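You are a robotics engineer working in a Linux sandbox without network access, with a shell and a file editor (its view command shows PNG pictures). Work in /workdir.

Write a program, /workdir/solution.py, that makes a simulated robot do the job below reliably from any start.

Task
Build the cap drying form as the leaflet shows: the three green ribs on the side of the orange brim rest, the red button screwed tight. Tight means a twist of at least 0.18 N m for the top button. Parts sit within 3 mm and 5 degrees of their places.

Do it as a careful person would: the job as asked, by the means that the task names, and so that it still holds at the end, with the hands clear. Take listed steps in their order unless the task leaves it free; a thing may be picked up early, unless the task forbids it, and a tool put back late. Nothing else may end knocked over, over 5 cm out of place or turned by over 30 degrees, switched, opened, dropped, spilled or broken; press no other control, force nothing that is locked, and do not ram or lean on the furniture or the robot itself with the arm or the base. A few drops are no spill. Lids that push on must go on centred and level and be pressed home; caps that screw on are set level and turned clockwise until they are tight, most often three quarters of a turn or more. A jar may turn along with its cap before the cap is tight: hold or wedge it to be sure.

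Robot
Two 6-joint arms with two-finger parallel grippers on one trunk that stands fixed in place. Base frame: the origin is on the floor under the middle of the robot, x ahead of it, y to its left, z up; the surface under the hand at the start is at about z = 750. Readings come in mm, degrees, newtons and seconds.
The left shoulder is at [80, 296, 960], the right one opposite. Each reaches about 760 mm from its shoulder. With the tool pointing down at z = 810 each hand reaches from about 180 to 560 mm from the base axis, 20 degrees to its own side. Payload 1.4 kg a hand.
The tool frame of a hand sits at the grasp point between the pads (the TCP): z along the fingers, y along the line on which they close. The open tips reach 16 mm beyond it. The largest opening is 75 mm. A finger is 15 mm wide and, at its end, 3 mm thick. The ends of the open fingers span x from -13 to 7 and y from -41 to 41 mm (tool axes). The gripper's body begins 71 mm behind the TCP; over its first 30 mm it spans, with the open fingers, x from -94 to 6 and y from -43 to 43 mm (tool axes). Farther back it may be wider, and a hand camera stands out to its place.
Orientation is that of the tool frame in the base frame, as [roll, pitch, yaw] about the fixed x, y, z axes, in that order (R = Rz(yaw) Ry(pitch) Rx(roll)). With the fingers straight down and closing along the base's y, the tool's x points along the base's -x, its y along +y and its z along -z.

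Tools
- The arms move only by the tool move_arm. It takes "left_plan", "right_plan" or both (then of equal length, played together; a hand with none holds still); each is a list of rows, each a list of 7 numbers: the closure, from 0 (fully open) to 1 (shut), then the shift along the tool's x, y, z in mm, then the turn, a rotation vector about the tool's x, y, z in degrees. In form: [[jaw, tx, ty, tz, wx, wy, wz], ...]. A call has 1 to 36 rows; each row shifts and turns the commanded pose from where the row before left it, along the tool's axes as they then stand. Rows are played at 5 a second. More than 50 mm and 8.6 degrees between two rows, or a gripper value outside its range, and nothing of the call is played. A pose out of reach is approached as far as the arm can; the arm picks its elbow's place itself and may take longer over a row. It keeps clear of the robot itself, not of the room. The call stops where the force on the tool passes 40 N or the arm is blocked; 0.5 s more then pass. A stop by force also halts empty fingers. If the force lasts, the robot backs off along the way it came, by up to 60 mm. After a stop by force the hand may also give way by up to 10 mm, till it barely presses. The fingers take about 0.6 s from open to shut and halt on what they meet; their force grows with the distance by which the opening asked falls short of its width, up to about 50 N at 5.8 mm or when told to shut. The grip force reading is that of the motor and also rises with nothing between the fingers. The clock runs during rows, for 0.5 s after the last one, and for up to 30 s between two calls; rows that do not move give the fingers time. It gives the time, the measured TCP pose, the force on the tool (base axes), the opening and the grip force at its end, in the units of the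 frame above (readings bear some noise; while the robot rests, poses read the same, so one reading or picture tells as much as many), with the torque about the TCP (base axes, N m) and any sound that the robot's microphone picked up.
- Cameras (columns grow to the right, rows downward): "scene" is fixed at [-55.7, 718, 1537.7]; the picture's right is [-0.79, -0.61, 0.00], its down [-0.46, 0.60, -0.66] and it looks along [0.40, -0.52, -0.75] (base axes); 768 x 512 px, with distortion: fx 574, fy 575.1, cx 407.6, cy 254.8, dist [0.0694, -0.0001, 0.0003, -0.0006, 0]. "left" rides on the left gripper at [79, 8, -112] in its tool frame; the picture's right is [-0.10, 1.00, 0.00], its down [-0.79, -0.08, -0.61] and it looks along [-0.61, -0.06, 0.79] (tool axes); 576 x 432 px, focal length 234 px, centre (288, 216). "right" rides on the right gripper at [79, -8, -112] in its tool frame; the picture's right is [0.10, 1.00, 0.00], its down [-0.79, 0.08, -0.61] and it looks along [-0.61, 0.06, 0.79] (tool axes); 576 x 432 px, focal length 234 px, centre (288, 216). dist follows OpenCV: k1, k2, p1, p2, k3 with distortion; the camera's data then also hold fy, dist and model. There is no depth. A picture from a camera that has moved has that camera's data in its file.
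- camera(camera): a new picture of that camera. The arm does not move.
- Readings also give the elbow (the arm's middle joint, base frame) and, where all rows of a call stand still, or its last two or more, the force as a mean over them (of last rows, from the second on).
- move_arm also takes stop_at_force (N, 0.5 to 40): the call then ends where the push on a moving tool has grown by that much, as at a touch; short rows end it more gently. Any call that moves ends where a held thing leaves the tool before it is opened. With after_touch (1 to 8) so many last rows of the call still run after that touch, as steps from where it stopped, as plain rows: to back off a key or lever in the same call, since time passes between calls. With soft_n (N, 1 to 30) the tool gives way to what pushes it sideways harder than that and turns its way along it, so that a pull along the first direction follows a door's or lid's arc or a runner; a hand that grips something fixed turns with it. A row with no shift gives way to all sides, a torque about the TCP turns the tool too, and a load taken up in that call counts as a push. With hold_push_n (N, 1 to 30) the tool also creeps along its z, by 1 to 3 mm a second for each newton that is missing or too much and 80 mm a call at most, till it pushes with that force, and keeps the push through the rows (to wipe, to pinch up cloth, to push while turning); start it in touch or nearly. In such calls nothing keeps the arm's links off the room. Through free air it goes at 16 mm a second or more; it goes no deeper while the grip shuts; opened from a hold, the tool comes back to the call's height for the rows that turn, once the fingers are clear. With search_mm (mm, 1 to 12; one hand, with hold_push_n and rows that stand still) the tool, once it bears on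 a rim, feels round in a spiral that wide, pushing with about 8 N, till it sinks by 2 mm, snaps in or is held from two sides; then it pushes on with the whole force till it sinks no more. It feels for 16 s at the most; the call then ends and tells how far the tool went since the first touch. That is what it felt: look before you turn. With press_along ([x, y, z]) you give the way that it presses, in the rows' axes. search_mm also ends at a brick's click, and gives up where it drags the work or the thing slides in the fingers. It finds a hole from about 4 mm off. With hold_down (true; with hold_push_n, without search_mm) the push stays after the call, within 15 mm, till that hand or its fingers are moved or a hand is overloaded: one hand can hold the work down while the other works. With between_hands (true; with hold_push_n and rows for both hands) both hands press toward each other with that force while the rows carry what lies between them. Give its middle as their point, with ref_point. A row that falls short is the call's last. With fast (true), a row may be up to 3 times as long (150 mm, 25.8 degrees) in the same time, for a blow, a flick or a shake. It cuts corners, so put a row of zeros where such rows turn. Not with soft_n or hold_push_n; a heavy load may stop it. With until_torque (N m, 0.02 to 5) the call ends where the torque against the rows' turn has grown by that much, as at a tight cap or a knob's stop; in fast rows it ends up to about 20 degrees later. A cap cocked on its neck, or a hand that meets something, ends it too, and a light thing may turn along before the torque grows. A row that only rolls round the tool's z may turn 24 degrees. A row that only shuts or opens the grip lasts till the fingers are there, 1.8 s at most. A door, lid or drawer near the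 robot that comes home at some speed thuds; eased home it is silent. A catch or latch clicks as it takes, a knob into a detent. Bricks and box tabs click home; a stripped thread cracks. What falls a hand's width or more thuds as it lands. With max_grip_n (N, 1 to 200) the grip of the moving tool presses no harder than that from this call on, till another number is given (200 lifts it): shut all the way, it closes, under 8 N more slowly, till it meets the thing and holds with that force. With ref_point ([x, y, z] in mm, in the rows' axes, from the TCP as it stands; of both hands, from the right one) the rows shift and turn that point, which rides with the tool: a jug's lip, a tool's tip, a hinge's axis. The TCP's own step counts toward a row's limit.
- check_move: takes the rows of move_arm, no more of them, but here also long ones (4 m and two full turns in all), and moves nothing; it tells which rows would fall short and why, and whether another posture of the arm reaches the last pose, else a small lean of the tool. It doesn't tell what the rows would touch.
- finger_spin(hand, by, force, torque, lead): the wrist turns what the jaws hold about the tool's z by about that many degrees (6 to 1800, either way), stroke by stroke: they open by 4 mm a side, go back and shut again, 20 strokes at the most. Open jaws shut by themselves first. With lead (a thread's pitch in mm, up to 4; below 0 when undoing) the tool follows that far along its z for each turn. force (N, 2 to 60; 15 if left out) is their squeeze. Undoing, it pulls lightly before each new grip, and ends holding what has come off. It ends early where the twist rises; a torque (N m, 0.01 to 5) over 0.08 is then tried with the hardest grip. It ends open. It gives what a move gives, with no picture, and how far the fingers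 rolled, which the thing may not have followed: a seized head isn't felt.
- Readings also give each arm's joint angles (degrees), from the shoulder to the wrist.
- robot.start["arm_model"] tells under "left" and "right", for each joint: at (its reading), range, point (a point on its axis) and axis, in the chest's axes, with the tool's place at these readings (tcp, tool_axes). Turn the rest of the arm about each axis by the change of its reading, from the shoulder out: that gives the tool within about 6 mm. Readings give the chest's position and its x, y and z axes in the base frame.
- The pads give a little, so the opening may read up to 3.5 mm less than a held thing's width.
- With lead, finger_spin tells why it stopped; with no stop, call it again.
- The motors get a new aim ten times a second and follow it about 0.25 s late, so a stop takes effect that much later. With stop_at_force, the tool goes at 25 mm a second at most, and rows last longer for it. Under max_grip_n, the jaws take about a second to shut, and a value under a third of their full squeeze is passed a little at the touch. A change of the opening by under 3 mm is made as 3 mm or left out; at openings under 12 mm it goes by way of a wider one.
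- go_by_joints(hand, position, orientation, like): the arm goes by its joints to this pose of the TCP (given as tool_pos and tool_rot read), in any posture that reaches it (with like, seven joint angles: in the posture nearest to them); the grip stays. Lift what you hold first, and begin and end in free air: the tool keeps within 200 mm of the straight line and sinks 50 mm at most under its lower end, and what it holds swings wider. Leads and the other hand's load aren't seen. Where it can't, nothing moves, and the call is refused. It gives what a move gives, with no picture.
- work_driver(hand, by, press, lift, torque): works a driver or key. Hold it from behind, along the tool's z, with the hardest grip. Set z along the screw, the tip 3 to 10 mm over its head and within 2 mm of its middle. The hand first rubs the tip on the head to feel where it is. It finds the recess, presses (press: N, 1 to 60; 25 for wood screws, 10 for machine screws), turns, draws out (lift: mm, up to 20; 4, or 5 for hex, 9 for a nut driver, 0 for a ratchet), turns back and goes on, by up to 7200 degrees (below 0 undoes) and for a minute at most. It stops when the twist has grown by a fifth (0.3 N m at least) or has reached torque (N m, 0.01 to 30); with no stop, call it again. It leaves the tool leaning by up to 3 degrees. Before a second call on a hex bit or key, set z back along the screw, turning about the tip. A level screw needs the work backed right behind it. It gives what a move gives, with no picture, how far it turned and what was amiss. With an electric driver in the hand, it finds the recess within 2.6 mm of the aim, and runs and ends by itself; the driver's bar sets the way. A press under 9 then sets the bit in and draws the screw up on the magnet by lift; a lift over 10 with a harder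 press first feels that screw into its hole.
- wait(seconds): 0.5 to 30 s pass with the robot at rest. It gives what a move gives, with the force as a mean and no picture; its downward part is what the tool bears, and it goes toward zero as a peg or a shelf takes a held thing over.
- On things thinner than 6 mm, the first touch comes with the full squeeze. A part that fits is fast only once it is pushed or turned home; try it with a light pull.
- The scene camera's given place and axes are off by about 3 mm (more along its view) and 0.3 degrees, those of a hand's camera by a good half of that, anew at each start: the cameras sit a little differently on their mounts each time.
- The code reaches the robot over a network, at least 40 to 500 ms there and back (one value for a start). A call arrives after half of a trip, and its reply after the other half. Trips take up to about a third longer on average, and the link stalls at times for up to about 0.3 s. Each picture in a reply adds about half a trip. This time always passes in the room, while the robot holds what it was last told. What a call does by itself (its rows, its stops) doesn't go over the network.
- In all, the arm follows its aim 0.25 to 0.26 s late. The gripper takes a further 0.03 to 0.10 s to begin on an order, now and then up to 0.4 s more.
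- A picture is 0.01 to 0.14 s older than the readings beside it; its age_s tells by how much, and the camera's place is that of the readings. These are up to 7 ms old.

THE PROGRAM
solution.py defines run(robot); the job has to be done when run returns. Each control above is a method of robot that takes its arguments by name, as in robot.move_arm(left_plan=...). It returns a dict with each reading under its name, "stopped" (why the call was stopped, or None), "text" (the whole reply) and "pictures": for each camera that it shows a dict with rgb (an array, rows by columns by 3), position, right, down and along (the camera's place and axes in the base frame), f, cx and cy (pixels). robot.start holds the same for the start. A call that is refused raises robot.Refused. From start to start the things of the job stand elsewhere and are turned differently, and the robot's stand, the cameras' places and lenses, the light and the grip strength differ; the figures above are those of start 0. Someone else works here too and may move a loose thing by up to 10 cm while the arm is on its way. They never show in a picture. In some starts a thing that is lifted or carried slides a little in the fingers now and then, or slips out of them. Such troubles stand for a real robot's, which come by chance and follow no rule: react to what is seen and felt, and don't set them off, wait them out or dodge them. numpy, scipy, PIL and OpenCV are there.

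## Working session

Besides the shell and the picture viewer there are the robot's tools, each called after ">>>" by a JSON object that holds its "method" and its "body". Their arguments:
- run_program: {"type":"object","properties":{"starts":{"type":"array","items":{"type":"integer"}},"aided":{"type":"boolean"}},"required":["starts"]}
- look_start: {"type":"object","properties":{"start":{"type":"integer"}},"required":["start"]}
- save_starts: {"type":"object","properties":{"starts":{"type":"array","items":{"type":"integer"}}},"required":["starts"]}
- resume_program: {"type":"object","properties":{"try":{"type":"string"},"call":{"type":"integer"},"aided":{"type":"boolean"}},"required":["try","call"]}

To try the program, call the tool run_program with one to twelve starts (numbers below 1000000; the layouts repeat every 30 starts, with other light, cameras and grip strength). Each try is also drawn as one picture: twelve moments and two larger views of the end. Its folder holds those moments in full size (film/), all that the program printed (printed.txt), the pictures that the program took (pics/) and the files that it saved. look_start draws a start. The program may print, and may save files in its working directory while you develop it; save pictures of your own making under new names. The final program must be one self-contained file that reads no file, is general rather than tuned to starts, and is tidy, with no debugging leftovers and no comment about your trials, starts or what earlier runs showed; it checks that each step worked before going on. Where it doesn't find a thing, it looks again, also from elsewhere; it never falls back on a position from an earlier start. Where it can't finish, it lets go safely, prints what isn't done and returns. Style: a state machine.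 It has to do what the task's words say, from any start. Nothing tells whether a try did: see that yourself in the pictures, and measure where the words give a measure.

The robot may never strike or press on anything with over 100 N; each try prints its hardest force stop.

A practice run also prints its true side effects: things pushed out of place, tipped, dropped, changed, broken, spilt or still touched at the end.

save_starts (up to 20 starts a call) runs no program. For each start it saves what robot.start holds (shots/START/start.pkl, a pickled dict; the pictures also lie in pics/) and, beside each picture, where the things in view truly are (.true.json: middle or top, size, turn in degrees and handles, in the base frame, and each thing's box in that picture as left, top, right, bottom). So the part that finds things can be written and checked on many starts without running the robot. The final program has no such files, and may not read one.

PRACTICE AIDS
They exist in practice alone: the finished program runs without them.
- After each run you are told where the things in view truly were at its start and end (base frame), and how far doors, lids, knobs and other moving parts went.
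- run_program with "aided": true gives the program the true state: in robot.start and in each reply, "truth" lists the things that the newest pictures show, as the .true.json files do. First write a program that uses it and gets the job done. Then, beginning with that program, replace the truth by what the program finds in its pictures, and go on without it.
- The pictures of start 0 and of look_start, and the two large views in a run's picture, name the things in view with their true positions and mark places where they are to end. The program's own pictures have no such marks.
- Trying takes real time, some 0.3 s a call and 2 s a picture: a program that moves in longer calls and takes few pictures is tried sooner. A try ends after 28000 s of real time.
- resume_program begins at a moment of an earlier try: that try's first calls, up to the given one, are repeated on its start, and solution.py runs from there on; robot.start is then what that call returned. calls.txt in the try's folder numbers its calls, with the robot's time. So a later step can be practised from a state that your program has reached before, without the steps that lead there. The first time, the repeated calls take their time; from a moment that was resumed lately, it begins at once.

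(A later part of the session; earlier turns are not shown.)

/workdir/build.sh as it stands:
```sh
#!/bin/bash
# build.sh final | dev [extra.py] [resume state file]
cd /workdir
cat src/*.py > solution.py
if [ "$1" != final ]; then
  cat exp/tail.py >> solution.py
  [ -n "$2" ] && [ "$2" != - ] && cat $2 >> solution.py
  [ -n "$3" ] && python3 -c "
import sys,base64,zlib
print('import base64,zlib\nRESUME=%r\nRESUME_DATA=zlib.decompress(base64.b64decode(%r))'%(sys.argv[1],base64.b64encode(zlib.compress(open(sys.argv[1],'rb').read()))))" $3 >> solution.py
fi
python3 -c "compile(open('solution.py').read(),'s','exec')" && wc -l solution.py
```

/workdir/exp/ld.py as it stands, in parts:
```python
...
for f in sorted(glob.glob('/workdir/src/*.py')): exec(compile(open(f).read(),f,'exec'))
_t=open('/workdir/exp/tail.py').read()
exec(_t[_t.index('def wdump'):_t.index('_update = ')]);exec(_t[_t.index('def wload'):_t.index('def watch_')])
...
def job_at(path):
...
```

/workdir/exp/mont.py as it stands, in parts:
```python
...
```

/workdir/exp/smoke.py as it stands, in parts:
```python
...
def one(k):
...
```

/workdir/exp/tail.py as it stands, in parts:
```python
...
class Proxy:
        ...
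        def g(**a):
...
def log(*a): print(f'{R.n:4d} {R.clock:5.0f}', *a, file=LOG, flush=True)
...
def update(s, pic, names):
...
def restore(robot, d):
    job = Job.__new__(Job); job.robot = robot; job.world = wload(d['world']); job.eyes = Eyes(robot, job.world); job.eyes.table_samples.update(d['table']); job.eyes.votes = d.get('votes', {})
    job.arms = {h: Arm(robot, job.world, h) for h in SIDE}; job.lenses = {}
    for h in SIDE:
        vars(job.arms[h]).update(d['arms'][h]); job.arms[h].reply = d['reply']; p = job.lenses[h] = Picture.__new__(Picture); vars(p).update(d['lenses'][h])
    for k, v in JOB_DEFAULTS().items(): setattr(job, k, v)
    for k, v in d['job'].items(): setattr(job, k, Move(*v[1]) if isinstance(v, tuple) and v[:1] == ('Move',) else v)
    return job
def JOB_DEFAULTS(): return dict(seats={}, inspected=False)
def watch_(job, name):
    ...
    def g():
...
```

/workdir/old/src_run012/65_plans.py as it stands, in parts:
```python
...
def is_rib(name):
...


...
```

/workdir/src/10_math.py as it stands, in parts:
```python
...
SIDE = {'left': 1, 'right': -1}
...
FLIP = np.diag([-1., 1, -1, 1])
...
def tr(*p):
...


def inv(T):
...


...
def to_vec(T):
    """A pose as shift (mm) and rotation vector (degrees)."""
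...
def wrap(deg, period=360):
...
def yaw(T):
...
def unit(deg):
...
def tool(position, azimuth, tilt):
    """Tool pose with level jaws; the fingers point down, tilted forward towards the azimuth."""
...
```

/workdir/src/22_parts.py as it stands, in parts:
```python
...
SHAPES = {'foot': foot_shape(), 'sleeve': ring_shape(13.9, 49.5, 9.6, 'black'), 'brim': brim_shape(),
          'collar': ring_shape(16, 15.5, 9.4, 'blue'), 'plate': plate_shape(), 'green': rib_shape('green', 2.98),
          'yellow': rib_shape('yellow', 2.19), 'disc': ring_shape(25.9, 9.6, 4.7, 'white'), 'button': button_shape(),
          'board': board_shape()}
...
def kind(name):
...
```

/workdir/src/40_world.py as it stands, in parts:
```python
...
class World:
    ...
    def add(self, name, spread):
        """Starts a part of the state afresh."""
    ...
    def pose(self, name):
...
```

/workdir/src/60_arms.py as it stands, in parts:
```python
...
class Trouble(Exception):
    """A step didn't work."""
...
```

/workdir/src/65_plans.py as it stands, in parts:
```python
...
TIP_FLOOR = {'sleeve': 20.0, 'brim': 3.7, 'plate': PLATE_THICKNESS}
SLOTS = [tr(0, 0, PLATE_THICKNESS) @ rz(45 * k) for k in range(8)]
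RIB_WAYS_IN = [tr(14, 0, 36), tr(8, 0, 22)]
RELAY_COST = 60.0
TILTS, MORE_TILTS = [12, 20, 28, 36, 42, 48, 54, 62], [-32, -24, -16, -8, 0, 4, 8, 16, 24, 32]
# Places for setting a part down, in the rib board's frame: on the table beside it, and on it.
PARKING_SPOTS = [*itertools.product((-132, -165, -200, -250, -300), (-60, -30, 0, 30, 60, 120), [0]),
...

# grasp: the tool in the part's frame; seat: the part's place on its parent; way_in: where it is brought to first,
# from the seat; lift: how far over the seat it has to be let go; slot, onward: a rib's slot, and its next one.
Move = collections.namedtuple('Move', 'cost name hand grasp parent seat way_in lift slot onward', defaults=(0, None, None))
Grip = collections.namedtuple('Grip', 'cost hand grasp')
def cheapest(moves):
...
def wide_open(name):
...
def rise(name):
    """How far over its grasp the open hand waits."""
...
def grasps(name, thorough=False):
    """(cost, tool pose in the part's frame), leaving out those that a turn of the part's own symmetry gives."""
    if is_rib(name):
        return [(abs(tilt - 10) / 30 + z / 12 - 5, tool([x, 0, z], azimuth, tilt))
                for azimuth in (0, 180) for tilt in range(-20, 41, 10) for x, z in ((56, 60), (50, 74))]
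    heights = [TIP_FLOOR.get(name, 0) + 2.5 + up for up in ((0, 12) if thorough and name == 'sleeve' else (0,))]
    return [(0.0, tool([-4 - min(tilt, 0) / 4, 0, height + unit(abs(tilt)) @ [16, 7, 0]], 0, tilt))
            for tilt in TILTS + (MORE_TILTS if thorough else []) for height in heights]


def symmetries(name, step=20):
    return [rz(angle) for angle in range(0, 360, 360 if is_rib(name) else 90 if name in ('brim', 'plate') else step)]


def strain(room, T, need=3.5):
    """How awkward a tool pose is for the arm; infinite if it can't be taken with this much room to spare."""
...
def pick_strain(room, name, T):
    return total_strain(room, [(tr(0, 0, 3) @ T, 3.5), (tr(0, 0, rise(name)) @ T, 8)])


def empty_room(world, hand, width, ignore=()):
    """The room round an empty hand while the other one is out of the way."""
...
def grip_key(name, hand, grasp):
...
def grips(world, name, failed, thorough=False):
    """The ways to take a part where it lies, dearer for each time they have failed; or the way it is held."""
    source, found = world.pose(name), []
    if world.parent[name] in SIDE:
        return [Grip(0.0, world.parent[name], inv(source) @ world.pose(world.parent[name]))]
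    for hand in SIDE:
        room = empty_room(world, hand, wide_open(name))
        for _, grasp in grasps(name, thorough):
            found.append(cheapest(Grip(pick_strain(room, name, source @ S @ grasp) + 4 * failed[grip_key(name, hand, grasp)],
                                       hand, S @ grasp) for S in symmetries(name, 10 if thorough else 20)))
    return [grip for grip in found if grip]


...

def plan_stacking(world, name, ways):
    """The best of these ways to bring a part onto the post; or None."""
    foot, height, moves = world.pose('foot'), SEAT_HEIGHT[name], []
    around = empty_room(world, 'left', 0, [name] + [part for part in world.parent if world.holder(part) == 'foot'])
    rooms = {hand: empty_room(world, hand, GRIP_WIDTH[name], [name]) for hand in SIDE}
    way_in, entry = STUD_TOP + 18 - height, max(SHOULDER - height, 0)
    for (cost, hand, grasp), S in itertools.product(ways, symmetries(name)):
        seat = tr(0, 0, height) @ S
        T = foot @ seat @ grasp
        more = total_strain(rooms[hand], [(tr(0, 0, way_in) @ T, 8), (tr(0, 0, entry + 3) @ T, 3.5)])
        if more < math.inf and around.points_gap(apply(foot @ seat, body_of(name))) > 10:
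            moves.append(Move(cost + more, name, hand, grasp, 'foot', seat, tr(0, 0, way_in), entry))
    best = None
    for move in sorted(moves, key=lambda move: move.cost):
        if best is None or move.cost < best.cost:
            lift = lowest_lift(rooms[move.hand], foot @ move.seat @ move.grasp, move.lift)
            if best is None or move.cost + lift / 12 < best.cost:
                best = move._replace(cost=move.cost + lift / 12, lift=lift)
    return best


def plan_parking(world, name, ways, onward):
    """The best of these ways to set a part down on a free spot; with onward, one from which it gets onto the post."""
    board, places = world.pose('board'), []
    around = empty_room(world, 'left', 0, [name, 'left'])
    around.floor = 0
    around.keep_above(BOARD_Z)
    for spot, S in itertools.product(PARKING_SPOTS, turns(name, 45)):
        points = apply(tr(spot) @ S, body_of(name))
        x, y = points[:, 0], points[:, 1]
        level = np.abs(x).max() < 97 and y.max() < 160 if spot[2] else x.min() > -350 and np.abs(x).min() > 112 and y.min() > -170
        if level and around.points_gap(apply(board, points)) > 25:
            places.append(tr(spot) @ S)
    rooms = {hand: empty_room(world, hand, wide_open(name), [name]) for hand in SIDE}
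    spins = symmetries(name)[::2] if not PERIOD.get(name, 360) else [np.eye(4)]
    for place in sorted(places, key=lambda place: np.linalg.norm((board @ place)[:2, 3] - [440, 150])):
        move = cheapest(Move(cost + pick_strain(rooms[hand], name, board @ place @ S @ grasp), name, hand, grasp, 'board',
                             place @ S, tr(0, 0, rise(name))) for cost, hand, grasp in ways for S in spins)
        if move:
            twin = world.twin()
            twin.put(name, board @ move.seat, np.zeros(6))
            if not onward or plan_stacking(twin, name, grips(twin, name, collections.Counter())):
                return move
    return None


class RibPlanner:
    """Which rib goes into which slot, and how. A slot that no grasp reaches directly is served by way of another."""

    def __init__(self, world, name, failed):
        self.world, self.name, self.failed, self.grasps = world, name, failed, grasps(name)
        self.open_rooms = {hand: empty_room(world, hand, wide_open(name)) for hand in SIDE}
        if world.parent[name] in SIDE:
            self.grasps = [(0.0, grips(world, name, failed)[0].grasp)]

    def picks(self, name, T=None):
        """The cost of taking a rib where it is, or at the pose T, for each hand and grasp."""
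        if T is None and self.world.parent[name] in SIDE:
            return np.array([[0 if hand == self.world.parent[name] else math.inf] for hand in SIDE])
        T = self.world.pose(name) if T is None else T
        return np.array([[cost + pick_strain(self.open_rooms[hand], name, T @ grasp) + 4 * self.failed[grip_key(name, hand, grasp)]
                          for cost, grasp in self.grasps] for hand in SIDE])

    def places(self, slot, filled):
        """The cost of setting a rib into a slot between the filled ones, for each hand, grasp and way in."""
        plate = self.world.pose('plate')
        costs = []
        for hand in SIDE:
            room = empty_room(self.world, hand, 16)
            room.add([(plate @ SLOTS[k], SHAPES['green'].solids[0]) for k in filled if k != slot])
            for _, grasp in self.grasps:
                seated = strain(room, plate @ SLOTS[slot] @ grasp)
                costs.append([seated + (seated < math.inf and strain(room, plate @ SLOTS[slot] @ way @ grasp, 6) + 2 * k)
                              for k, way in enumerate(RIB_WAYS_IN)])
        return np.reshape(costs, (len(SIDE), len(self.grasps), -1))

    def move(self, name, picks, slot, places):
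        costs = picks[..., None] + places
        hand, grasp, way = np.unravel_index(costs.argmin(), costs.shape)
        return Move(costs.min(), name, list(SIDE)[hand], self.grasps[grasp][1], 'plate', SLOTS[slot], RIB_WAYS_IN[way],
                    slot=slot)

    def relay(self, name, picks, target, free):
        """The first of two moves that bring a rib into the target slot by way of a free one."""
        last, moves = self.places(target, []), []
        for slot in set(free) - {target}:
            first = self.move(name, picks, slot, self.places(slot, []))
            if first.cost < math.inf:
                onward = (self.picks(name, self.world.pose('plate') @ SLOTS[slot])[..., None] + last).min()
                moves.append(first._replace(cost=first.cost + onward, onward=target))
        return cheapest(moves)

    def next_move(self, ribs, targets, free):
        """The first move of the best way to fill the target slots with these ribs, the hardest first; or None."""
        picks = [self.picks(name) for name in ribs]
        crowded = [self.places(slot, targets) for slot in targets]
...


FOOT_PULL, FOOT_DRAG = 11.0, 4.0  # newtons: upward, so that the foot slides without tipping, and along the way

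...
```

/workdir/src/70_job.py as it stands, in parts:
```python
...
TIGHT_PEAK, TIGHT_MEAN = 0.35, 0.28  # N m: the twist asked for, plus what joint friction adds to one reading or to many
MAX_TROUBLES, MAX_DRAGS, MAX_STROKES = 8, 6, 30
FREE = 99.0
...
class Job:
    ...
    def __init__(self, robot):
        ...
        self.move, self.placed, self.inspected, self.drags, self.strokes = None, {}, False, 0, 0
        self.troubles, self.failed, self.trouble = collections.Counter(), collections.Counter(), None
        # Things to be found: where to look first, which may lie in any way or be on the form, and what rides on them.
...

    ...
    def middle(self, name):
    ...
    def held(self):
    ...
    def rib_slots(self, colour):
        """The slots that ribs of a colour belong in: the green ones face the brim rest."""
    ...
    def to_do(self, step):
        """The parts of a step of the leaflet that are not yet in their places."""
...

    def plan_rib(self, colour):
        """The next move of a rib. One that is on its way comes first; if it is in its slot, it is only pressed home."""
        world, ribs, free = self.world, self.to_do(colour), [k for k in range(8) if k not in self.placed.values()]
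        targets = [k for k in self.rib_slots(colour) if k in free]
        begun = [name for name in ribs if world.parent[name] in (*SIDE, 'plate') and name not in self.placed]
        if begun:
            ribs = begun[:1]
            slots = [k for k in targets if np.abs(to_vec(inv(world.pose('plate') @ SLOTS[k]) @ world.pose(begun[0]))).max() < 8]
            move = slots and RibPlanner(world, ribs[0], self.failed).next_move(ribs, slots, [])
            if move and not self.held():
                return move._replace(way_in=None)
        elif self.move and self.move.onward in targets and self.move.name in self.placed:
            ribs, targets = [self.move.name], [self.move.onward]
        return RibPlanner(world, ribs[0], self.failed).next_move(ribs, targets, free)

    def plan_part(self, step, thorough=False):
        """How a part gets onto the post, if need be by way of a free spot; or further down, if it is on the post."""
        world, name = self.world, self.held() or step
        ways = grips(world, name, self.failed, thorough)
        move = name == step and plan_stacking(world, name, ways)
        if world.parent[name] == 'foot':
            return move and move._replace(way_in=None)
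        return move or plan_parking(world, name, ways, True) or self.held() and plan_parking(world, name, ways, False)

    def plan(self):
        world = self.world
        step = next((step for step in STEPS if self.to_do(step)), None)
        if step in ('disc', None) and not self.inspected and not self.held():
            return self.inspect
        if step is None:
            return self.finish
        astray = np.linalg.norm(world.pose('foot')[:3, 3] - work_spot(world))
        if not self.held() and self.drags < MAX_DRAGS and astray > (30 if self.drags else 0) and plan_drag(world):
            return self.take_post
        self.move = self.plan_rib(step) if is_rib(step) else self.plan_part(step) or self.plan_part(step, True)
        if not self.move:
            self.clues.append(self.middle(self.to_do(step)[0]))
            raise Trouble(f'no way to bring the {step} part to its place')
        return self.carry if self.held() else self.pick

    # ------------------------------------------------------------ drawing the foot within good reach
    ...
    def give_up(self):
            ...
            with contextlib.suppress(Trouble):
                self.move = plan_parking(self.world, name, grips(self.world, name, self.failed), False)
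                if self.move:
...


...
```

View /workdir/v/m.png

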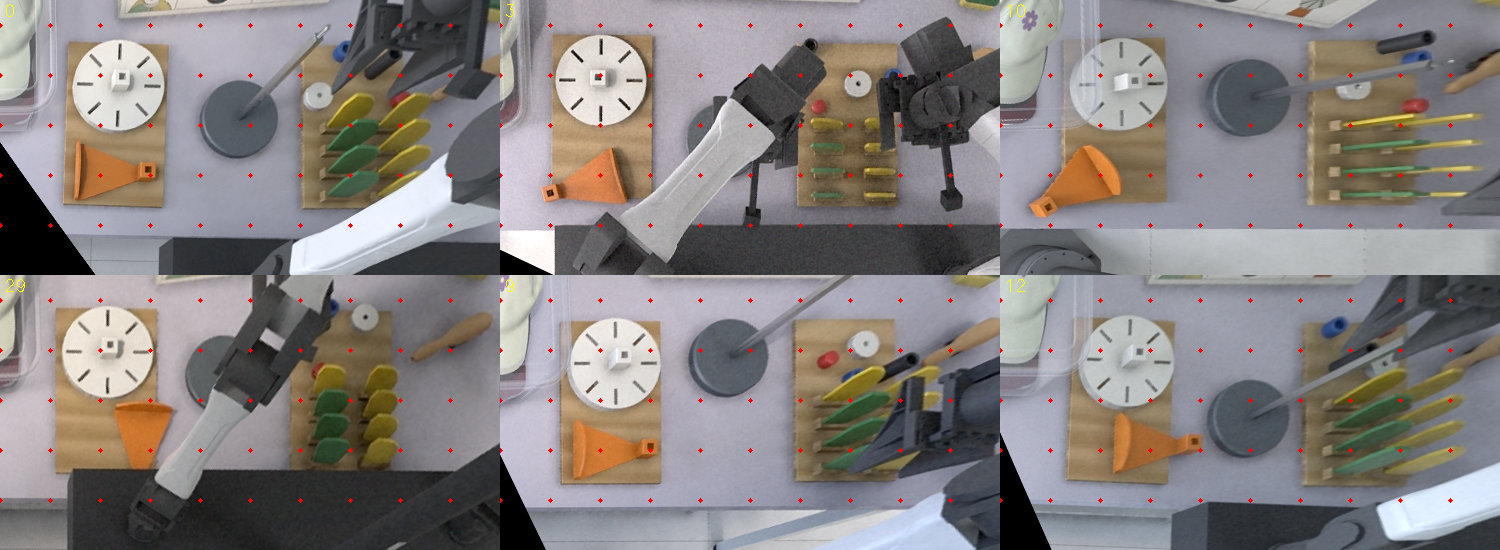

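```bash
cd /workdir && export OMP_NUM_THREADS=1 OPENBLAS_NUM_THREADS=1; python3 - <<'E'
p='/workdir/src/65_plans.py';s=open(p).read()
a=s.index('# Places for setting a part down');b=s.index('# grasp: the tool in')
s=s[:a]+'''# Places for setting a part down, in the rib board's frame: on the table on either side of it, on it, and on the plate board.
BOARD_PITCH = 470
PARKING_SPOTS = [spot for ranges in (((-132, -165, -200, -250, -300), (-60, -30, 0, 30, 60, 120), [0]),
                                     ((150, 190), (-130, -80), [0]), ((-60, 0, 60), (-60, 0, 60, 120), [8]),
                                     ((-410, -470, -530), (-100, -70), [8])) for spot in itertools.product(*ranges)]

'''+s[b:]
a=s.index('        level = np.abs(x).max()');b=s.index('        if level and around')
s=s[:a]+'''        if spot[2]:
            level = abs(wrap(x.mean(), BOARD_PITCH)) < 70 and abs(y.mean()) < 125
        else:
            level = np.abs(wrap(x, BOARD_PITCH)).min() > 112 and y.min() > -170
'''+s[b:]
s=s.replace("(tr(0, 0, rise(name)) @ T, 8)])","(tr(0, 0, rise(name)) @ T, 7)])")
open(p,'w').write(s)
E
./build.sh dev; (time python3 exp/smoke.py 29 20 21 22 23 24 25 27 28 0 1 5 7 8) 2>&1 | cut -c1-200 | awk '!seen[$0]++' | head -70; grep -E "STATE (pick|take)" /tmp/smoke/29/log.txt | head -8
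```

```text
2415 solution.py
20: The form is built.
end at call 573 clock 1569.200000000159 cpu 40
29: The form is built.
end at call 561 clock 1543.200000000155 cpu 41
21: The form is built.
end at call 577 clock 1594.4000000001645 cpu 43
22: The form is built.
end at call 550 clock 1521.4000000001513 cpu 40
23: The form is built.
end at call 489 clock 1324.8000000001175 cpu 34
24: The form is built.
end at call 594 clock 1637.6000000001716 cpu 47
25: The form is built.
end at call 526 clock 1443.400000000139 cpu 38
27: The form is built.
end at call 542 clock 1492.6000000001459 cpu 39
28: The form is built.
end at call 546 clock 1505.600000000148 cpu 40
0: The form is built.
end at call 516 clock 1394.4000000001288 cpu 33
5: 80 pick: no free way for the left arm
383 plan: no way to bring the yellow part to its place
386 plan: no way to bring the yellow part to its place
388 plan: no way to bring the yellow part to its place
390 plan: no way to bring the yellow part to its place
392 plan: no way to bring the yellow part to its place
394 plan: no way to bring the yellow part to its place
396 plan: no way to bring the yellow part to its place
398 plan: no way to bring the yellow part to its place
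400 plan: no way to bring the yellow part to its place
Stopped: no way to bring the yellow part to its place. Not done: yellow, disc, button
end at call 401 clock 1064.0000000000719 cpu 28
1: The form is built.
end at call 618 clock 1712.6000000001857 cpu 46
7: The form is built.
end at call 614 clock 1695.8000000001825 cpu 40
8: The form is built.
end at call 518 clock 1414.800000000132 cpu 35

real	4m40.592s
user	8m53.293s
sys	0m11.777s
  18    49 === STATE take_post  cpu1
  36    94 === STATE pick sleeve left tilt62 lift0 slotNone cost8.2 cpu3
  70   189 === STATE pick brim left tilt24 lift0 slotNone cost6.9 cpu5
  87   237 === STATE pick brim right tilt48 lift45 slotNone cost9.6 cpu6
 121   333 === STATE pick collar right tilt54 lift23 slotNone cost8.8 cpu9
 155   422 === STATE pick plate left tilt48 lift0 slotNone cost6.8 cpu11
 188   511 === STATE pick green 3 right tilt30 lift0 slot7 cost12.8 cpu14
 222   606 === STATE pick green 3 left tilt20 lift0 slot5 cost7.0 cpu17
```

```bash
cd /workdir && export OMP_NUM_THREADS=1 OPENBLAS_NUM_THREADS=1; grep -E "STATE (pick|take)|TROUBLE" /tmp/smoke/5/log.txt | head -18; cat > exp/t20.py <<'E'
exec(open('/workdir/exp/ld.py').read())
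J=job_at(sys.argv[1]);w=J.world
print({n:(w.pose(n)[:3,3].round(),round(yaw(w.pose(n)))) for n in ('foot','brim','plate','board')},J.placed)
col=sys.argv[2];ribs=J.to_do(col);free=[k for k in range(8) if k not in J.placed.values()];targets=[k for k in J.rib_slots(col) if k in free]
P=RibPlanner(w,ribs[0],J.failed);np.set_printoptions(precision=0,formatter={'float':lambda x:'%2.0f'%x if x<99 else ' .'})
print('grasps',[(round(yaw(g@FLIP)),round(math.degrees(math.asin(g[0,2])))) for _,g in P.grasps][::2])
for n in ribs: print(n,w.pose(n)[:3,3]);print(P.picks(n))
for k in free:
    print('slot',k,round(wrap(yaw(w.pose('plate'))+45*k)),'place');print(P.places(k,targets).min(-1));print(' pick');print(P.picks(ribs[0],w.pose('plate')@SLOTS[k]))
E
python3 exp/t20.py /tmp/smoke/5/st/0383.pkl yellow
```

```text
  24    59 === STATE take_post  cpu1
  44   110 === STATE pick sleeve left tilt20 lift109 slotNone cost16.8 cpu2
  79   204 === STATE pick brim left tilt48 lift45 slotNone cost10.8 cpu5
  80   206 TROUBLE no free way for the left arm
  83   216 === STATE pick brim left tilt54 lift45 slotNone cost11.2 cpu6
 115   301 === STATE pick collar left tilt54 lift23 slotNone cost8.8 cpu8
 150   394 === STATE pick plate left tilt48 lift0 slotNone cost6.8 cpu10
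 183   480 === STATE pick green 1 left tilt20 lift0 slot7 cost9.5 cpu12
 214   573 === STATE pick green 3 left tilt10 lift0 slot1 cost7.4 cpu14
 236   629 === STATE pick green 2 left tilt10 lift0 slot0 cost7.2 cpu16
 257   679 === STATE pick yellow 4 left tilt10 lift0 slot4 cost14.4 cpu17
 279   737 === STATE pick yellow 4 left tilt20 lift0 slot5 cost9.8 cpu18
 311   826 === STATE pick yellow 1 left tilt10 lift0 slot2 cost7.9 cpu21
 334   887 === STATE pick yellow 3 left tilt10 lift0 slot3 cost7.4 cpu23
 357   946 === STATE pick yellow 2 left tilt10 lift0 slot4 cost7.3 cpu24
 383  1022 TROUBLE no way to bring the yellow part to its place
 386  1035 TROUBLE no way to bring the yellow part to its place
 388  1039 TROUBLE no way to bring the yellow part to its place
{'foot': (array([380., 289., 750.]), 88), 'brim': (array([380., 289., 816.]), -92), 'plate': (array([380., 289., 854.]), -92), 'board': (array([484.,  48., 750.]), -93)} {'sleeve': None, 'brim': None, 'collar': None, 'plate': None, 'green 1': 7, 'green 3': 1, 'green 2': 0, 'yellow 4': 5, 'yellow 1': 2, 'yellow 3': 3, 'yellow 2': 4}
grasps [(0, -20), (0, -10), (0, 0), (0, 10), (0, 20), (0, 30), (0, 40), (180, 20), (180, 10), (180, 0), (180, -10), (180, -20), (180, -30), (180, -40)]
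yellow 5 [ . 50  .]
[[ .  .  .  .  .  .  .  .  6  7  5  6  6  6  .  .  .  .  .  .  .  .  .  .  .  .  .  .]
 [ .  .  .  .  .  .  .  .  .  .  .  .  .  .  .  .  .  .  .  .  .  .  5  6  5  6  5  7]]
slot 6 178 place
[[ .  .  .  .  .  .  .  .  .  .  .  .  .  .  .  .  .  .  .  .  .  .  4  4  3  3  3  3]
 [ .  .  .  .  .  .  .  .  .  .  .  .  .  .  .  .  .  .  .  .  .  .  .  .  .  .  .  .]]
 pick
[[ .  .  .  .  .  .  .  .  .  .  .  .  .  .  .  .  .  .  .  .  .  .  .  7  5  6  4  6]
 [ .  .  .  .  .  .  .  .  .  .  .  .  .  .  .  .  .  .  .  .  .  .  .  .  .  .  .  .]]
```

```bash
cd /workdir && grep -h -E "STATE pick (sleeve|brim|collar|plate)" runs/016_*/log.txt | awk '{print $6,$8,$9}' | sort | uniq -c; grep -h -E "TEXT" runs/016_*/log.txt | grep -i -E "thud|click|crack|sound|heard" | cut -c1-200 | head; echo; for k in $(seq 0 29); do grep -h -E "STATE pick (sleeve|brim|collar|plate|disc|button)" /tmp/smoke/$k/log.txt | awk -v k=$k '{sub("lift","",$9); if ($9>46) print k,$6,$8,$9}'; done
```

```text
      1 brim tilt36 lift66
      1 brim tilt42 lift59
      4 brim tilt48 lift45
      1 collar tilt20 lift58
      1 collar tilt48 lift30
      3 collar tilt54 lift23
      1 collar tilt62 lift0
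      6 plate tilt48 lift0
      1 sleeve tilt20 lift109
      5 sleeve tilt62 lift0
  71   210   TEXT move_arm None left joints allow a turn about the tool's z of: [120.0, -120.0] | heard: thud

1 sleeve tilt48 81
1 brim tilt36 66
2 sleeve tilt54 74
3 brim tilt36 66
4 sleeve tilt48 81
6 brim tilt42 59
7 collar tilt20 58
8 brim tilt36 66
9 sleeve tilt48 81
10 brim tilt36 66
11 sleeve tilt54 74
11 brim tilt20 73
12 brim tilt28 73
14 brim tilt20 73
17 brim tilt20 73
19 sleeve tilt54 74
19 brim tilt20 73
21 sleeve tilt48 81
23 collar tilt20 58
24 sleeve tilt54 74
26 collar tilt28 51
```

```bash
cd /workdir && export OMP_NUM_THREADS=1 OPENBLAS_NUM_THREADS=1; python3 - <<'E'
p='/workdir/src/65_plans.py';s=open(p).read()
a=s.index('class RibPlanner:');b=s.index('FOOT_PULL, FOOT_DRAG')
s=s[:a]+'''class RibPlanner:
    """Which rib goes into which slot, and how. A slot that no grasp reaches directly is served by way of others."""

    def __init__(self, world, name, failed):
        self.world, self.name, self.failed, self.grasps = world, name, failed, grasps(name)
        self.open_rooms = {hand: empty_room(world, hand, wide_open(name)) for hand in SIDE}
        if world.parent[name] in SIDE:
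            self.grasps.append((0.0, grips(world, name, failed)[0].grasp))

    def picks(self, name, slot=None):
        """The cost of taking a rib where it is, or of taking one out of an empty slot later, for each hand and grasp."""
        world = self.world
        if world.parent.get(name) in SIDE:
            return np.array([[math.inf] * (len(self.grasps) - 1) + [0 if hand == world.parent[name] else math.inf] for hand in SIDE])
        T = world.pose(name) if name else world.pose('plate') @ SLOTS[slot]
        return np.array([[cost + pick_strain(self.open_rooms[hand], self.name, T @ grasp) + 4 * self.failed[grip_key(name, hand, grasp)]
                          for cost, grasp in self.grasps] for hand in SIDE])

    def places(self, slot, ignore, filled=()):
        """The cost of setting a rib into a slot, with these others filled too, for each hand, grasp and way in."""
        plate = self.world.pose('plate')
        costs = []
        for hand in SIDE:
            room = empty_room(self.world, hand, 16, [ignore])
            room.add([(plate @ SLOTS[k], SHAPES['green'].solids[0]) for k in filled if k != slot])
            for _, grasp in self.grasps:
                seated = strain(room, plate @ SLOTS[slot] @ grasp)
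                costs.append([seated + (seated < math.inf and strain(room, plate @ SLOTS[slot] @ way @ grasp, 6) + 2 * k)
                              for k, way in enumerate(RIB_WAYS_IN)])
        return np.reshape(costs, (len(SIDE), len(self.grasps), -1))

    def move(self, name, picks, slot, places):
        costs = picks[..., None] + places
        hand, grasp, way = np.unravel_index(costs.argmin(), costs.shape)
        return Move(costs.min(), name, list(SIDE)[hand], self.grasps[grasp][1], 'plate', SLOTS[slot], RIB_WAYS_IN[way],
                    slot=slot)

    def next_move(self, ribs, targets, slots):
        """The next move of the best way to fill the target slots with these ribs, the hardest first; or None.
        Ways may lead through the slots given, each with the like rib that is in it and may move on, or with None."""
        nodes = [(name, None) for name in ribs] + [(name, slot) for slot, name in slots.items()]
        places = {slot: np.minimum(self.places(slot, name, targets), self.places(slot, name) + CROWDING_COST)
                  for slot, name in slots.items()}
        moves = [[self.move(node[0], picks, slot, places[slot]) for slot in slots]
                 for node, picks in zip(nodes, itertools.starmap(self.picks, nodes))]
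        graph = np.c_[np.full((len(nodes), len(ribs)), math.inf), [[move.cost + MOVE_COST for move in row] for row in moves]]
        lengths, before = dijkstra(graph, indices=range(len(ribs)), return_predecessors=True)
        ends = [nodes.index((None, slot)) for slot in targets]
        costs = np.minimum(lengths[:, ends], NO_WAY)
        for i, j in sorted(zip(*linear_sum_assignment(costs)), key=lambda pair: -costs[pair]):
            if costs[i, j] < NO_WAY:
                node = ends[j]
                while not nodes[before[i, node]][0]:
                    node = before[i, node]
                return moves[before[i, node]][node - len(ribs)]
        return None


'''+s[b:]
s=s.replace("RELAY_COST = 60.0\n","MOVE_COST, CROWDING_COST, NO_WAY = 12.0, 15.0, 1000.0\nGENTLE_FALL = 70.0\n")
s=s.replace("lift: how far over the seat it has to be let go; slot, onward: a rib's slot, and its next one.","lift: how far over the seat it has to be let go; slot: a rib's slot.")
s=s.replace("way_in lift slot onward', defaults=(0, None, None))","way_in lift slot', defaults=(0, None))")
s=s.replace('''def plan_stacking(world, name, ways):
    """The best of these ways to bring a part onto the post; or None."""''','''def plan_stacking(world, name, ways, fall):
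    """The best of these ways to bring a part onto the post, to be let go no higher than fall over its seat; or None."""''')
s=s.replace("            if best is None or move.cost + lift / 12 < best.cost:","            if lift <= fall and (best is None or move.cost + lift / 12 < best.cost):")
s=s.replace('''def plan_parking(world, name, ways, onward):
    """The best of these ways to set a part down on a free spot; with onward, one from which it gets onto the post."""''','''def plan_parking(world, name, ways, fall=None):
    """The best of these ways to set a part down on a free spot; with fall, one from which it can be stacked."""''')
s=s.replace("if not onward or plan_stacking(twin, name, grips(twin, name, collections.Counter())):","if fall is None or plan_stacking(twin, name, grips(twin, name, collections.Counter()), fall):")
open(p,'w').write(s)
p='/workdir/src/70_job.py';s=open(p).read()
a=s.index('    def plan_rib(self, colour):');b=s.index('    def plan(self):')
s=s[:a]+'''    def plan_rib(self, colour):
        """The next move of a rib. One that is on its way comes first; if it is in its slot, it is only pressed home."""
        world, ribs = self.world, self.to_do(colour)
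        slots = {k: None for k in range(8) if k not in self.placed.values()}
        targets = [k for k in self.rib_slots(colour) if k in slots]
        begun = [name for name in ribs if world.parent[name] in (*SIDE, 'plate') and name not in self.placed][:1]
        planner = RibPlanner(world, (begun or ribs)[0], self.failed)
        if not begun:
            slots.update({k: name for name, k in self.placed.items() if kind(name) == colour and name not in ribs})
        elif not self.held():
            own = [k for k in slots if np.abs(to_vec(inv(world.pose('plate') @ SLOTS[k]) @ world.pose(begun[0]))).max() < 8]
            move = own and planner.next_move(begun, own, dict.fromkeys(own))
            if move:
                return move._replace(way_in=None)
        return planner.next_move(begun or ribs, targets, slots) or self.held() and planner.next_move(begun, list(slots), slots)

    def plan_part(self, step):
        """How a part gets onto the post, if need be by way of a free spot; or further down, if it is on the post."""
        world, name = self.world, self.held() or step
        for thorough in (False, True):
            ways = grips(world, name, self.failed, thorough)
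            for fall in [GENTLE_FALL] * (self.moves[name] < 2 and not self.held()) + [math.inf]:
                move = name == step and plan_stacking(world, name, ways, fall)
                if world.parent[name] == 'foot':
                    move = move and move._replace(way_in=None)
                else:
                    move = move or plan_parking(world, name, ways, fall)
                if move:
                    return move
        return self.held() and plan_parking(world, name, ways)

'''+s[b:]
s=s.replace("""        self.move = self.plan_rib(step) if is_rib(step) else self.plan_part(step) or self.plan_part(step, True)
        if not self.move:
            self.clues.append(self.middle(self.to_do(step)[0]))
            raise Trouble(f'no way to bring the {step} part to its place')
""","""        self.move = self.plan_rib(step) if is_rib(step) else self.plan_part(step)
        if not self.move or self.moves[self.move.name] > MAX_MOVES:
            self.clues.append(self.middle(self.to_do(step)[0]))
            raise Trouble(f'no way to bring the {step} part to its place')
        self.moves[self.move.name] += 1
""")
s=s.replace("MAX_TROUBLES, MAX_DRAGS, MAX_STROKES = 8, 6, 30","MAX_TROUBLES, MAX_MOVES, MAX_DRAGS, MAX_STROKES = 8, 14, 6, 30")
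s=s.replace("        self.troubles, self.failed, self.trouble = collections.Counter(), collections.Counter(), None","        self.troubles, self.failed, self.moves = collections.Counter(), collections.Counter(), collections.Counter()\n        self.trouble = None")
s=s.replace("grips(self.world, name, self.failed), False)","grips(self.world, name, self.failed))")
open(p,'w').write(s)
p='/workdir/exp/tail.py';s=open(p).read()
s=s.replace("dict(seats={}, inspected=False)","dict(seats={}, inspected=False, moves=collections.Counter())").replace("Move(*v[1])","Move(*v[1][:9])")
open(p,'w').write(s)
E
./build.sh dev; cat > exp/sm.sh <<'E'
#!/bin/bash
# short dry-run report
cd /workdir; export OMP_NUM_THREADS=1 OPENBLAS_NUM_THREADS=1
python3 exp/smoke.py "$@" > /tmp/smoke.out 2>&1
for k in "$@"; do echo "$k: $(tail -n 1 /tmp/smoke/$k/log.txt) picks $(grep -c 'STATE pick' /tmp/smoke/$k/log.txt) fin $(grep -c 'STATE finish' /tmp/smoke/$k/log.txt) $(grep -h -E 'STATE pick (sleeve|brim|collar)' /tmp/smoke/$k/log.txt | awk '{sub("lift","",$9); if ($9>60) printf "%s:%s ", $6,$9}') $(grep -h -E 'TROUBLE|Error' /tmp/smoke/$k/log.txt | cut -c12-70 | sort | uniq -c | tr '\n' ' ')"; done
E
chmod +x exp/sm.sh; time exp/sm.sh 5 1 9 11 12 29 2 4
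```

```text
2423 solution.py
5:  518  1401 END picks 17 fin 1        1 TROUBLE no free way for the left arm 
1:  640  1789 END picks 19 fin 1 brim:66  
9:  596  1647 END picks 18 fin 1 sleeve:81  
11:  539  1476 END picks 17 fin 1 brim:66  
12:  509  1371 END picks 16 fin 1 brim:66  
29:  559  1542 END picks 17 fin 1  
2:  609  1677 END picks 19 fin 1  
4:  562  1549 END picks 18 fin 1        1 TROUBLE no free way for the left arm 
real	4m10.917s
user	7m31.278s
sys	0m6.147s
```

```bash
cd /workdir && export OMP_NUM_THREADS=1 OPENBLAS_NUM_THREADS=1; grep -B6 -A6 TROUBLE /tmp/smoke/4/log.txt | cut -c1-150; grep -B3 -A3 TROUBLE /tmp/smoke/5/log.txt | cut -c1-150; grep -E "STATE (pick|take)" /tmp/smoke/9/log.txt | head -5
```

```text
 7.58303328e-22 1.06007649e-23] 
  88   244 === STATE verify sleeve left tilt62 lift0 slotNone cost8.6 cpu26
  89   244 see l verify foot:119 sleeve:77 doubt 0.53
  89   244 === STATE plan sleeve left tilt62 lift0 slotNone cost8.6 cpu26
  89   244 === STATE pick brim left tilt48 lift45 slotNone cost11.3 cpu26
  90   245 l pick n2 tcp[340. 117. 844.] lag[-0.00283637  0.0051069  -0.00278898 -0.00261574 -0.00244585 -0.0013705 ] F[0. 0. 0.] w59.39999999999999 
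  90   245 TROUBLE no free way for the left arm
  90   245 === STATE recover brim left tilt48 lift45 slotNone cost11.3 cpu27
  90   245 === STATE survey brim left tilt48 lift45 slotNone cost11.3 cpu27
  92   258 l survey n53 tcp[ 249.  429. 1048.] lag[ 0.01229284 -0.00502109 -0.01093432  0.01407997  0.00885442  0.0076901 ] F[0. 0. 0.] w59.3999999999
  93   264 r survey n29 tcp[284.  42. 971.] lag[ 0.01418313  0.0064914  -0.02844039  0.01919364  0.00982869  0.01041314] F[0. 0. 0.] w43.8 
  94   264 see r survey board:50 
  94   264 see r survey plate:85 
  79   204 === STATE plan sleeve left tilt20 lift109 slotNone cost16.8 cpu28
  79   204 === STATE pick brim left tilt48 lift45 slotNone cost10.8 cpu28
  80   206 l pick n2 tcp[346.0 253.0 871.0] lag[-0.0 0.0 -0.0 -0.0 -0.0 -0.0] F[0.0 0.0 0.0] w59.39999999999999 
  80   206 TROUBLE no free way for the left arm
  80   206 === STATE recover brim left tilt48 lift45 slotNone cost10.8 cpu29
  80   206 === STATE survey brim left tilt48 lift45 slotNone cost10.8 cpu29
  82   216 l survey n42 tcp[325.0 284.0 984.0] lag[0.0 0.0 -0.0 0.0 0.0 0.0] F[0.0 0.0 0.0] w59.39999999999999 
  18    49 === STATE take_post  cpu1
  39   104 === STATE pick sleeve right tilt48 lift81 slotNone cost16.2 cpu25
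  74   201 === STATE pick brim left tilt48 lift45 slotNone cost10.5 cpu27
 107   291 === STATE pick collar right tilt12 lift0 slotNone cost9.9 cpu29
 124   342 === STATE pick collar right tilt54 lift23 slotNone cost9.2 cpu30
```

```bash
cd /workdir && export OMP_NUM_THREADS=1 OPENBLAS_NUM_THREADS=1; python3 - <<'E'
p='/workdir/src/65_plans.py';s=open(p).read()
s=s.replace("GENTLE_FALL = 70.0\n","GENTLE_FALLS = (70.0, 85.0)\n")
s=s.replace('''def plan_parking(world''','''def gentle_falls(world, name):
    """Limits on the part's slide down the post that some grasp could keep to."""
    ways = [Grip(0.0, hand, grasp) for hand in SIDE for _, grasp in grasps(name)[::-1]]
    return [fall for fall in GENTLE_FALLS if any(plan_stacking(world, name, [way], fall) for way in ways)]


def plan_parking(world''')
open(p,'w').write(s)
p='/workdir/src/70_job.py';s=open(p).read()
s=s.replace("""        for thorough in (False, True):
            ways = grips(world, name, self.failed, thorough)
            for fall in [GENTLE_FALL] * (self.moves[name] < 2 and not self.held()) + [math.inf]:""","""        falls = gentle_falls(world, name) if self.moves[name] < 2 and not self.held() else []
        for thorough in (False, True):
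            ways = grips(world, name, self.failed, thorough)
            for fall in falls + [math.inf] if ways else []:""")
open(p,'w').write(s)
E
./build.sh dev; time exp/sm.sh 5 9 10 13 15 16 17 18 21 24 3 14; grep -h "STATE pick sleeve" /tmp/smoke/{5,9,21}/log.txt
```

```text
2430 solution.py
5:  559  1504 END picks 18 fin 1 sleeve:81  
9:  596  1647 END picks 18 fin 1 sleeve:81  
10:  511  1376 END picks 16 fin 1 brim:66  
13:  532  1442 END picks 16 fin 1  
15:  536  1455 END picks 16 fin 1  
16:  542  1500 END picks 16 fin 1  
17:  543  1480 END picks 17 fin 1  
18:  490  1314 END picks 15 fin 1  
21:  594  1644 END picks 18 fin 1  
24:  596  1648 END picks 18 fin 1  
3:  529  1455 END picks 16 fin 1 brim:66  
14:  526  1432 END picks 16 fin 1 brim:66  
  44   110 === STATE pick sleeve left tilt20 lift0 slotNone cost8.8 cpu25
  61   156 === STATE pick sleeve left tilt48 lift81 slotNone cost13.5 cpu53
  39   104 === STATE pick sleeve right tilt48 lift81 slotNone cost16.2 cpu27
  37    93 === STATE pick sleeve right tilt48 lift0 slotNone cost9.2 cpu11
  56   150 === STATE pick sleeve right tilt62 lift0 slotNone cost6.6 cpu13
real	5m47.441s
user	10m54.412s
sys	0m10.388s
```

```bash
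cd /workdir && export OMP_NUM_THREADS=1 OPENBLAS_NUM_THREADS=1; python3 - <<'E'
p='/workdir/src/65_plans.py';s=open(p).read()
a=s.index("    heights = [TIP_FLOOR");b=s.index("def symmetries")
s=s[:a]+'''    return [(up / 10, tool([-4 - min(tilt, 0) / 4, 0, TIP_FLOOR.get(name, 0) + 2.5 + up + unit(abs(tilt)) @ [16, 7, 0]], 0, tilt))
            for tilt in TILTS + MORE_TILTS * thorough for up in ((0, 11) if name == 'sleeve' else (0,))]


'''+s[b:]
s=s.replace("""        for _, grasp in grasps(name, thorough):
            found.append(cheapest(Grip(pick_strain(room, name, source @ S @ grasp) + 4 * failed[grip_key(name, hand, grasp)],
                                       hand, S @ grasp) for S in symmetries(name, 10 if thorough else 20)))""","""        for cost, grasp in grasps(name, thorough):
            cost += 4 * failed[grip_key(name, hand, grasp)]
            found.append(cheapest(Grip(cost + pick_strain(room, name, source @ S @ grasp), hand, S @ grasp)
                                  for S in symmetries(name, 10 if thorough else 20)))""")
open(p,'w').write(s)
E
./build.sh dev; time exp/sm.sh 5 9 11 19; grep -h "STATE pick sleeve" /tmp/smoke/{5,9,11,19}/log.txt
```

```text
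2430 solution.py
5:  529  1418 END picks 17 fin 1 sleeve:67  
9:  594  1637 END picks 18 fin 1 sleeve:67  
11:  543  1493 END picks 17 fin 1 brim:66  
19:  543  1475 END picks 17 fin 1 brim:66  
  44   110 === STATE pick sleeve left tilt20 lift0 slotNone cost8.6 cpu5
  61   157 === STATE pick sleeve left tilt48 lift67 slotNone cost12.6 cpu8
  39   104 === STATE pick sleeve right tilt48 lift67 slotNone cost15.1 cpu3
  36    91 === STATE pick sleeve right tilt20 lift0 slotNone cost9.3 cpu4
  54   143 === STATE pick sleeve left tilt62 lift0 slotNone cost8.6 cpu6
  38   100 === STATE pick sleeve right tilt20 lift0 slotNone cost9.4 cpu4
  55   149 === STATE pick sleeve left tilt62 lift0 slotNone cost7.3 cpu6
real	1m40.103s
user	3m0.086s
sys	0m2.819s
```

>>> {"method": "run_program", "body": {"starts": [59,39,36,41], "aided": true}}

```text
start 59: the program ran to its end; ended at 2750 s after 1110 calls; force stops 0; side effects: none; picture: runs/018_start59/film.png
truly, at the start (base frame, mm): form foot middle [393.0, 116.0, 864.0], turned -100.0 degrees; long sleeve middle [461.0, -43.0, 783.0], turned 109.0 degrees; brim rest middle [245.0, 281.0, 775.0], turned 87.0 degrees; short collar middle [519.0, -90.0, 766.0], turned 95.0 degrees; band plate middle [429.0, 350.0, 776.0], turned -90.0 degrees; crown disc middle [503.0, -161.0, 763.0], turned 108.0 degrees; green rib middle [218.0, -69.0, 811.0], turned -90.0 degrees; green rib middle [263.0, -69.0, 811.0], turned -90.0 degrees; green rib middle [308.0, -69.0, 811.0], turned -90.0 degrees; yellow rib middle [353.0, -69.0, 811.0], turned -90.0 degrees; yellow rib middle [218.0, -169.0, 811.0], turned -90.0 degrees; yellow rib middle [263.0, -169.0, 811.0], turned -90.0 degrees; yellow rib middle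 [308.0, -169.0, 811.0], turned -90.0 degrees; yellow rib middle [353.0, -169.0, 811.0], turned -90.0 degrees; top button middle [397.0, -72.0, 767.0], turned -64.0 degrees; rib board middle [360.0, -120.0, 760.0], turned -90.0 degrees
truly, at the end (base frame, mm): form foot middle [345.0, 105.0, 864.0], turned -122.0 degrees; long sleeve middle [346.0, 105.0, 791.0], turned 85.0 degrees; brim rest middle [378.0, 157.0, 832.0], turned 147.0 degrees; band plate middle [346.0, 105.0, 872.0], turned -123.0 degrees; crown disc middle [345.0, 104.0, 964.0], turned -172.0 degrees; green rib middle [374.0, 150.0, 906.0], turned 57.0 degrees; green rib middle [397.0, 117.0, 906.0], turned 12.0 degrees; green rib middle [334.0, 157.0, 906.0], turned 102.0 degrees; yellow rib middle [357.0, 54.0, 907.0], turned -78.0 degrees; yellow rib middle [390.0, 77.0, 907.0], turned -33.0 degrees; yellow rib middle [317.0, 61.0, 907.0], turned -123.0 degrees; yellow rib middle [295.0, 94.0, 906.0], turned -168.0 degrees; yellow rib middle [302.0, 134.0, 906.0], turned 147.0 degrees; top button middle [345.0, 105.0, 978.0], turned -56.0 degrees; plate board middle [360.0, 350.0, 754.0], turned -90.0 degrees; lint roller roll middle [472.0, -507.0, 776.0], turned to 0.0 degrees (shut 0.0, open 360.0)
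truly, parts that move: lint roller roll turns from 0 (shut) to 360 (open) degrees: 0 at the start, 0 to 0 on the way, 0 at the end
84 survey: not found: brim
218 plan: no way to bring the brim part to its place
223 plan: no way to bring the brim part to its place
225 plan: no way to bring the brim part to its place
227 plan: no way to bring the brim part to its place
229 plan: no way to bring the brim part to its place
The form is built.
end at call 1110 clock 2750.4 cpu 155

start 39: the program ran to its end; ended at 2584 s after 964 calls; force stops 0; side effects: none; picture: runs/018_start39/film.png
truly, at the start (base frame, mm): form foot middle [594.0, 67.0, 864.0], turned -99.0 degrees; long sleeve middle [556.0, -233.0, 783.0], turned -33.0 degrees; brim rest middle [407.0, 304.0, 775.0], turned 180.0 degrees; band plate middle [576.0, 302.0, 776.0], turned -90.0 degrees; crown disc middle [615.0, -198.0, 763.0], turned -90.0 degrees; green rib middle [368.0, -119.0, 811.0], turned -90.0 degrees; green rib middle [413.0, -119.0, 811.0], turned -90.0 degrees; green rib middle [458.0, -119.0, 811.0], turned -90.0 degrees; yellow rib middle [503.0, -119.0, 811.0], turned -90.0 degrees; yellow rib middle [368.0, -219.0, 811.0], turned -90.0 degrees; yellow rib middle [413.0, -219.0, 811.0], turned -90.0 degrees; yellow rib middle [458.0, -219.0, 811.0], turned -90.0 degrees; yellow rib middle [503.0, -219.0, 811.0], turned -90.0 degrees; top button middle [585.0, -125.0, 767.0], turned -48.0 degrees; rib board middle [510.0, -170.0, 760.0], turned -90.0 degrees; plate board middle [507.0, 302.0, 754.0], turned -90.0 degrees
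truly, at the end (base frame, mm): form foot middle [408.0, 64.0, 864.0], turned -122.0 degrees; long sleeve middle [409.0, 64.0, 791.0], turned -83.0 degrees; brim rest middle [441.0, 116.0, 833.0], turned 148.0 degrees; band plate middle [409.0, 64.0, 872.0], turned -122.0 degrees; crown disc middle [409.0, 64.0, 964.0], turned 93.0 degrees; green rib middle [437.0, 109.0, 906.0], turned 58.0 degrees; green rib middle [461.0, 76.0, 906.0], turned 13.0 degrees; green rib middle [397.0, 116.0, 906.0], turned 103.0 degrees; yellow rib middle [421.0, 13.0, 906.0], turned -77.0 degrees; yellow rib middle [381.0, 20.0, 907.0], turned -122.0 degrees; yellow rib middle [364.0, 92.0, 906.0], turned 148.0 degrees; yellow rib middle [358.0, 53.0, 906.0], turned -168.0 degrees; top button middle [408.0, 64.0, 978.0], turned -31.0 degrees; plate board middle [507.0, 302.0, 754.0], turned -90.0 degrees
truly, parts that move: lint roller roll turns from 0 (shut) to 360 (open) degrees: 0 at the start, 0 to 0 on the way, 0 at the end
The form is built.
end at call 964 clock 2583.5 cpu 106

start 36: the program ran to its end; ended at 2259 s after 943 calls; force stops 0; side effects: none; picture: runs/018_start36/film.png
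truly, at the start (base frame, mm): form foot middle [521.0, 74.0, 864.0], turned 90.0 degrees; long sleeve middle [472.0, -143.0, 783.0], turned -76.0 degrees; brim rest middle [315.0, 283.0, 775.0], turned -171.0 degrees; short collar middle [579.0, -97.0, 764.0], turned -57.0 degrees; band plate middle [504.0, 316.0, 776.0], turned -7.0 degrees; crown disc middle [569.0, -213.0, 763.0], turned -157.0 degrees; green rib middle [268.0, -119.0, 811.0], turned -90.0 degrees; green rib middle [313.0, -119.0, 811.0], turned -90.0 degrees; green rib middle [358.0, -119.0, 811.0], turned -90.0 degrees; yellow rib middle [403.0, -119.0, 811.0], turned -90.0 degrees; yellow rib middle [268.0, -219.0, 811.0], turned -90.0 degrees; yellow rib middle [313.0, -219.0, 811.0], turned -90.0 degrees; yellow rib middle [358.0, -219.0, 811.0], turned -90.0 degrees; yellow rib middle [403.0, -219.0, 811.0], turned -90.0 degrees; top button middle [443.0, -202.0, 767.0], turned 68.0 degrees; rib board middle [410.0, -170.0, 760.0], turned -90.0 degrees
truly, at the end (base frame, mm): form foot middle [314.0, 57.0, 864.0], turned 47.0 degrees; long sleeve middle [315.0, 57.0, 791.0], turned -17.0 degrees; brim rest middle [269.0, 99.0, 832.0], turned -133.0 degrees; band plate middle [314.0, 57.0, 872.0], turned -43.0 degrees; crown disc middle [314.0, 56.0, 964.0], turned -28.0 degrees; green rib middle [312.0, 110.0, 906.0], turned 92.0 degrees; green rib middle [261.0, 56.0, 906.0], turned -178.0 degrees; green rib middle [275.0, 93.0, 906.0], turned 137.0 degrees; yellow rib middle [278.0, 19.0, 906.0], turned -133.0 degrees; yellow rib middle [367.0, 60.0, 907.0], turned 2.0 degrees; yellow rib middle [350.0, 96.0, 906.0], turned 47.0 degrees; top button middle [314.0, 57.0, 978.0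], turned 93.0 degrees; plate board middle [414.0, 297.0, 754.0], turned -81.0 degrees; cap brush middle [509.0, -378.0, 766.0], turned -62.0 degrees; box lid middle [563.0, 558.0, 850.0], turned -88.0 degrees; lint roller roll middle [522.0, -557.0, 776.0], turned to 0.0 degrees (shut 0.0, open 360.0)
truly, parts that move: lint roller roll turns from 0 (shut) to 360 (open) degrees: 0 at the start, 0 to 0 on the way, 0 at the end
95 pick: the brim is not where it was
472 pick: the yellow 2 is not where it was
The form is built.
end at call 943 clock 2259.1 cpu 94

start 41: the program ran to its end; ended at 2762 s after 995 calls; force stops 0; side effects: none; picture: runs/018_start41/film.png
truly, at the start (base frame, mm): form foot middle [422.0, 173.0, 864.0], turned -125.0 degrees; long sleeve middle [496.0, -129.0, 783.0], turned -157.0 degrees; brim rest middle [320.0, 414.0, 775.0], turned 118.0 degrees; short collar middle [598.0, -66.0, 766.0], turned -144.0 degrees; band plate middle [517.0, 419.0, 776.0], turned -88.0 degrees; crown disc middle [528.0, -38.0, 763.0], turned 30.0 degrees; green rib middle [314.0, -23.0, 811.0], turned -86.0 degrees; green rib middle [359.0, -20.0, 811.0], turned -86.0 degrees; green rib middle [404.0, -16.0, 811.0], turned -86.0 degrees; yellow rib middle [449.0, -13.0, 811.0], turned -86.0 degrees; yellow rib middle [322.0, -123.0, 811.0], turned -86.0 degrees; yellow rib middle [367.0, -120.0, 811.0], turned -86.0 degrees; yellow rib middle [411.0, -116.0, 811.0], turned -86.0 degrees; yellow rib middle [456.0, -113.0, 811.0], turned -86.0 degrees; top button middle [608.0, -135.0, 767.0], turned -86.0 degrees; rib board middle [460.0, -64.0, 760.0], turned -86.0 degrees
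truly, at the end (base frame, mm): form foot middle [362.0, 168.0, 864.0], turned -115.0 degrees; brim rest middle [387.0, 224.0, 833.0], turned 156.0 degrees; band plate middle [363.0, 168.0, 872.0], turned -115.0 degrees; crown disc middle [362.0, 167.0, 964.0], turned 57.0 degrees; green rib middle [412.0, 187.0, 906.0], turned 20.0 degrees; green rib middle [385.0, 216.0, 906.0], turned 65.0 degrees; green rib middle [345.0, 218.0, 906.0], turned 110.0 degrees; yellow rib middle [411.0, 146.0, 907.0], turned -25.0 degrees; yellow rib middle [340.0, 120.0, 907.0], turned -115.0 degrees; yellow rib middle [313.0, 150.0, 906.0], turned -160.0 degrees; yellow rib middle [315.0, 191.0, 906.0], turned 155.0 degrees; top button middle [362.0, 168.0, 978.0], turned -9.0 degrees; plate board middle [448.0, 416.0, 754.0], turned -88.0 degrees; lint roller roll middle [572.0, -457.0, 776.0], turned to 0.0 degrees (shut 0.0, open 360.0); lint roller middle [565.0, -508.0, 776.0], turned 82.0 degrees; cap brush middle [559.0, -278.0, 766.0], turned -62.0 degrees
truly, parts that move: lint roller roll turns from 0 (shut) to 360 (open) degrees: 0 at the start, 0 to 0 on the way, 0 at the end
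281 verify: the green 3 is not fully down
The form is built.
end at call 995 clock 2762.2 cpu 114
```

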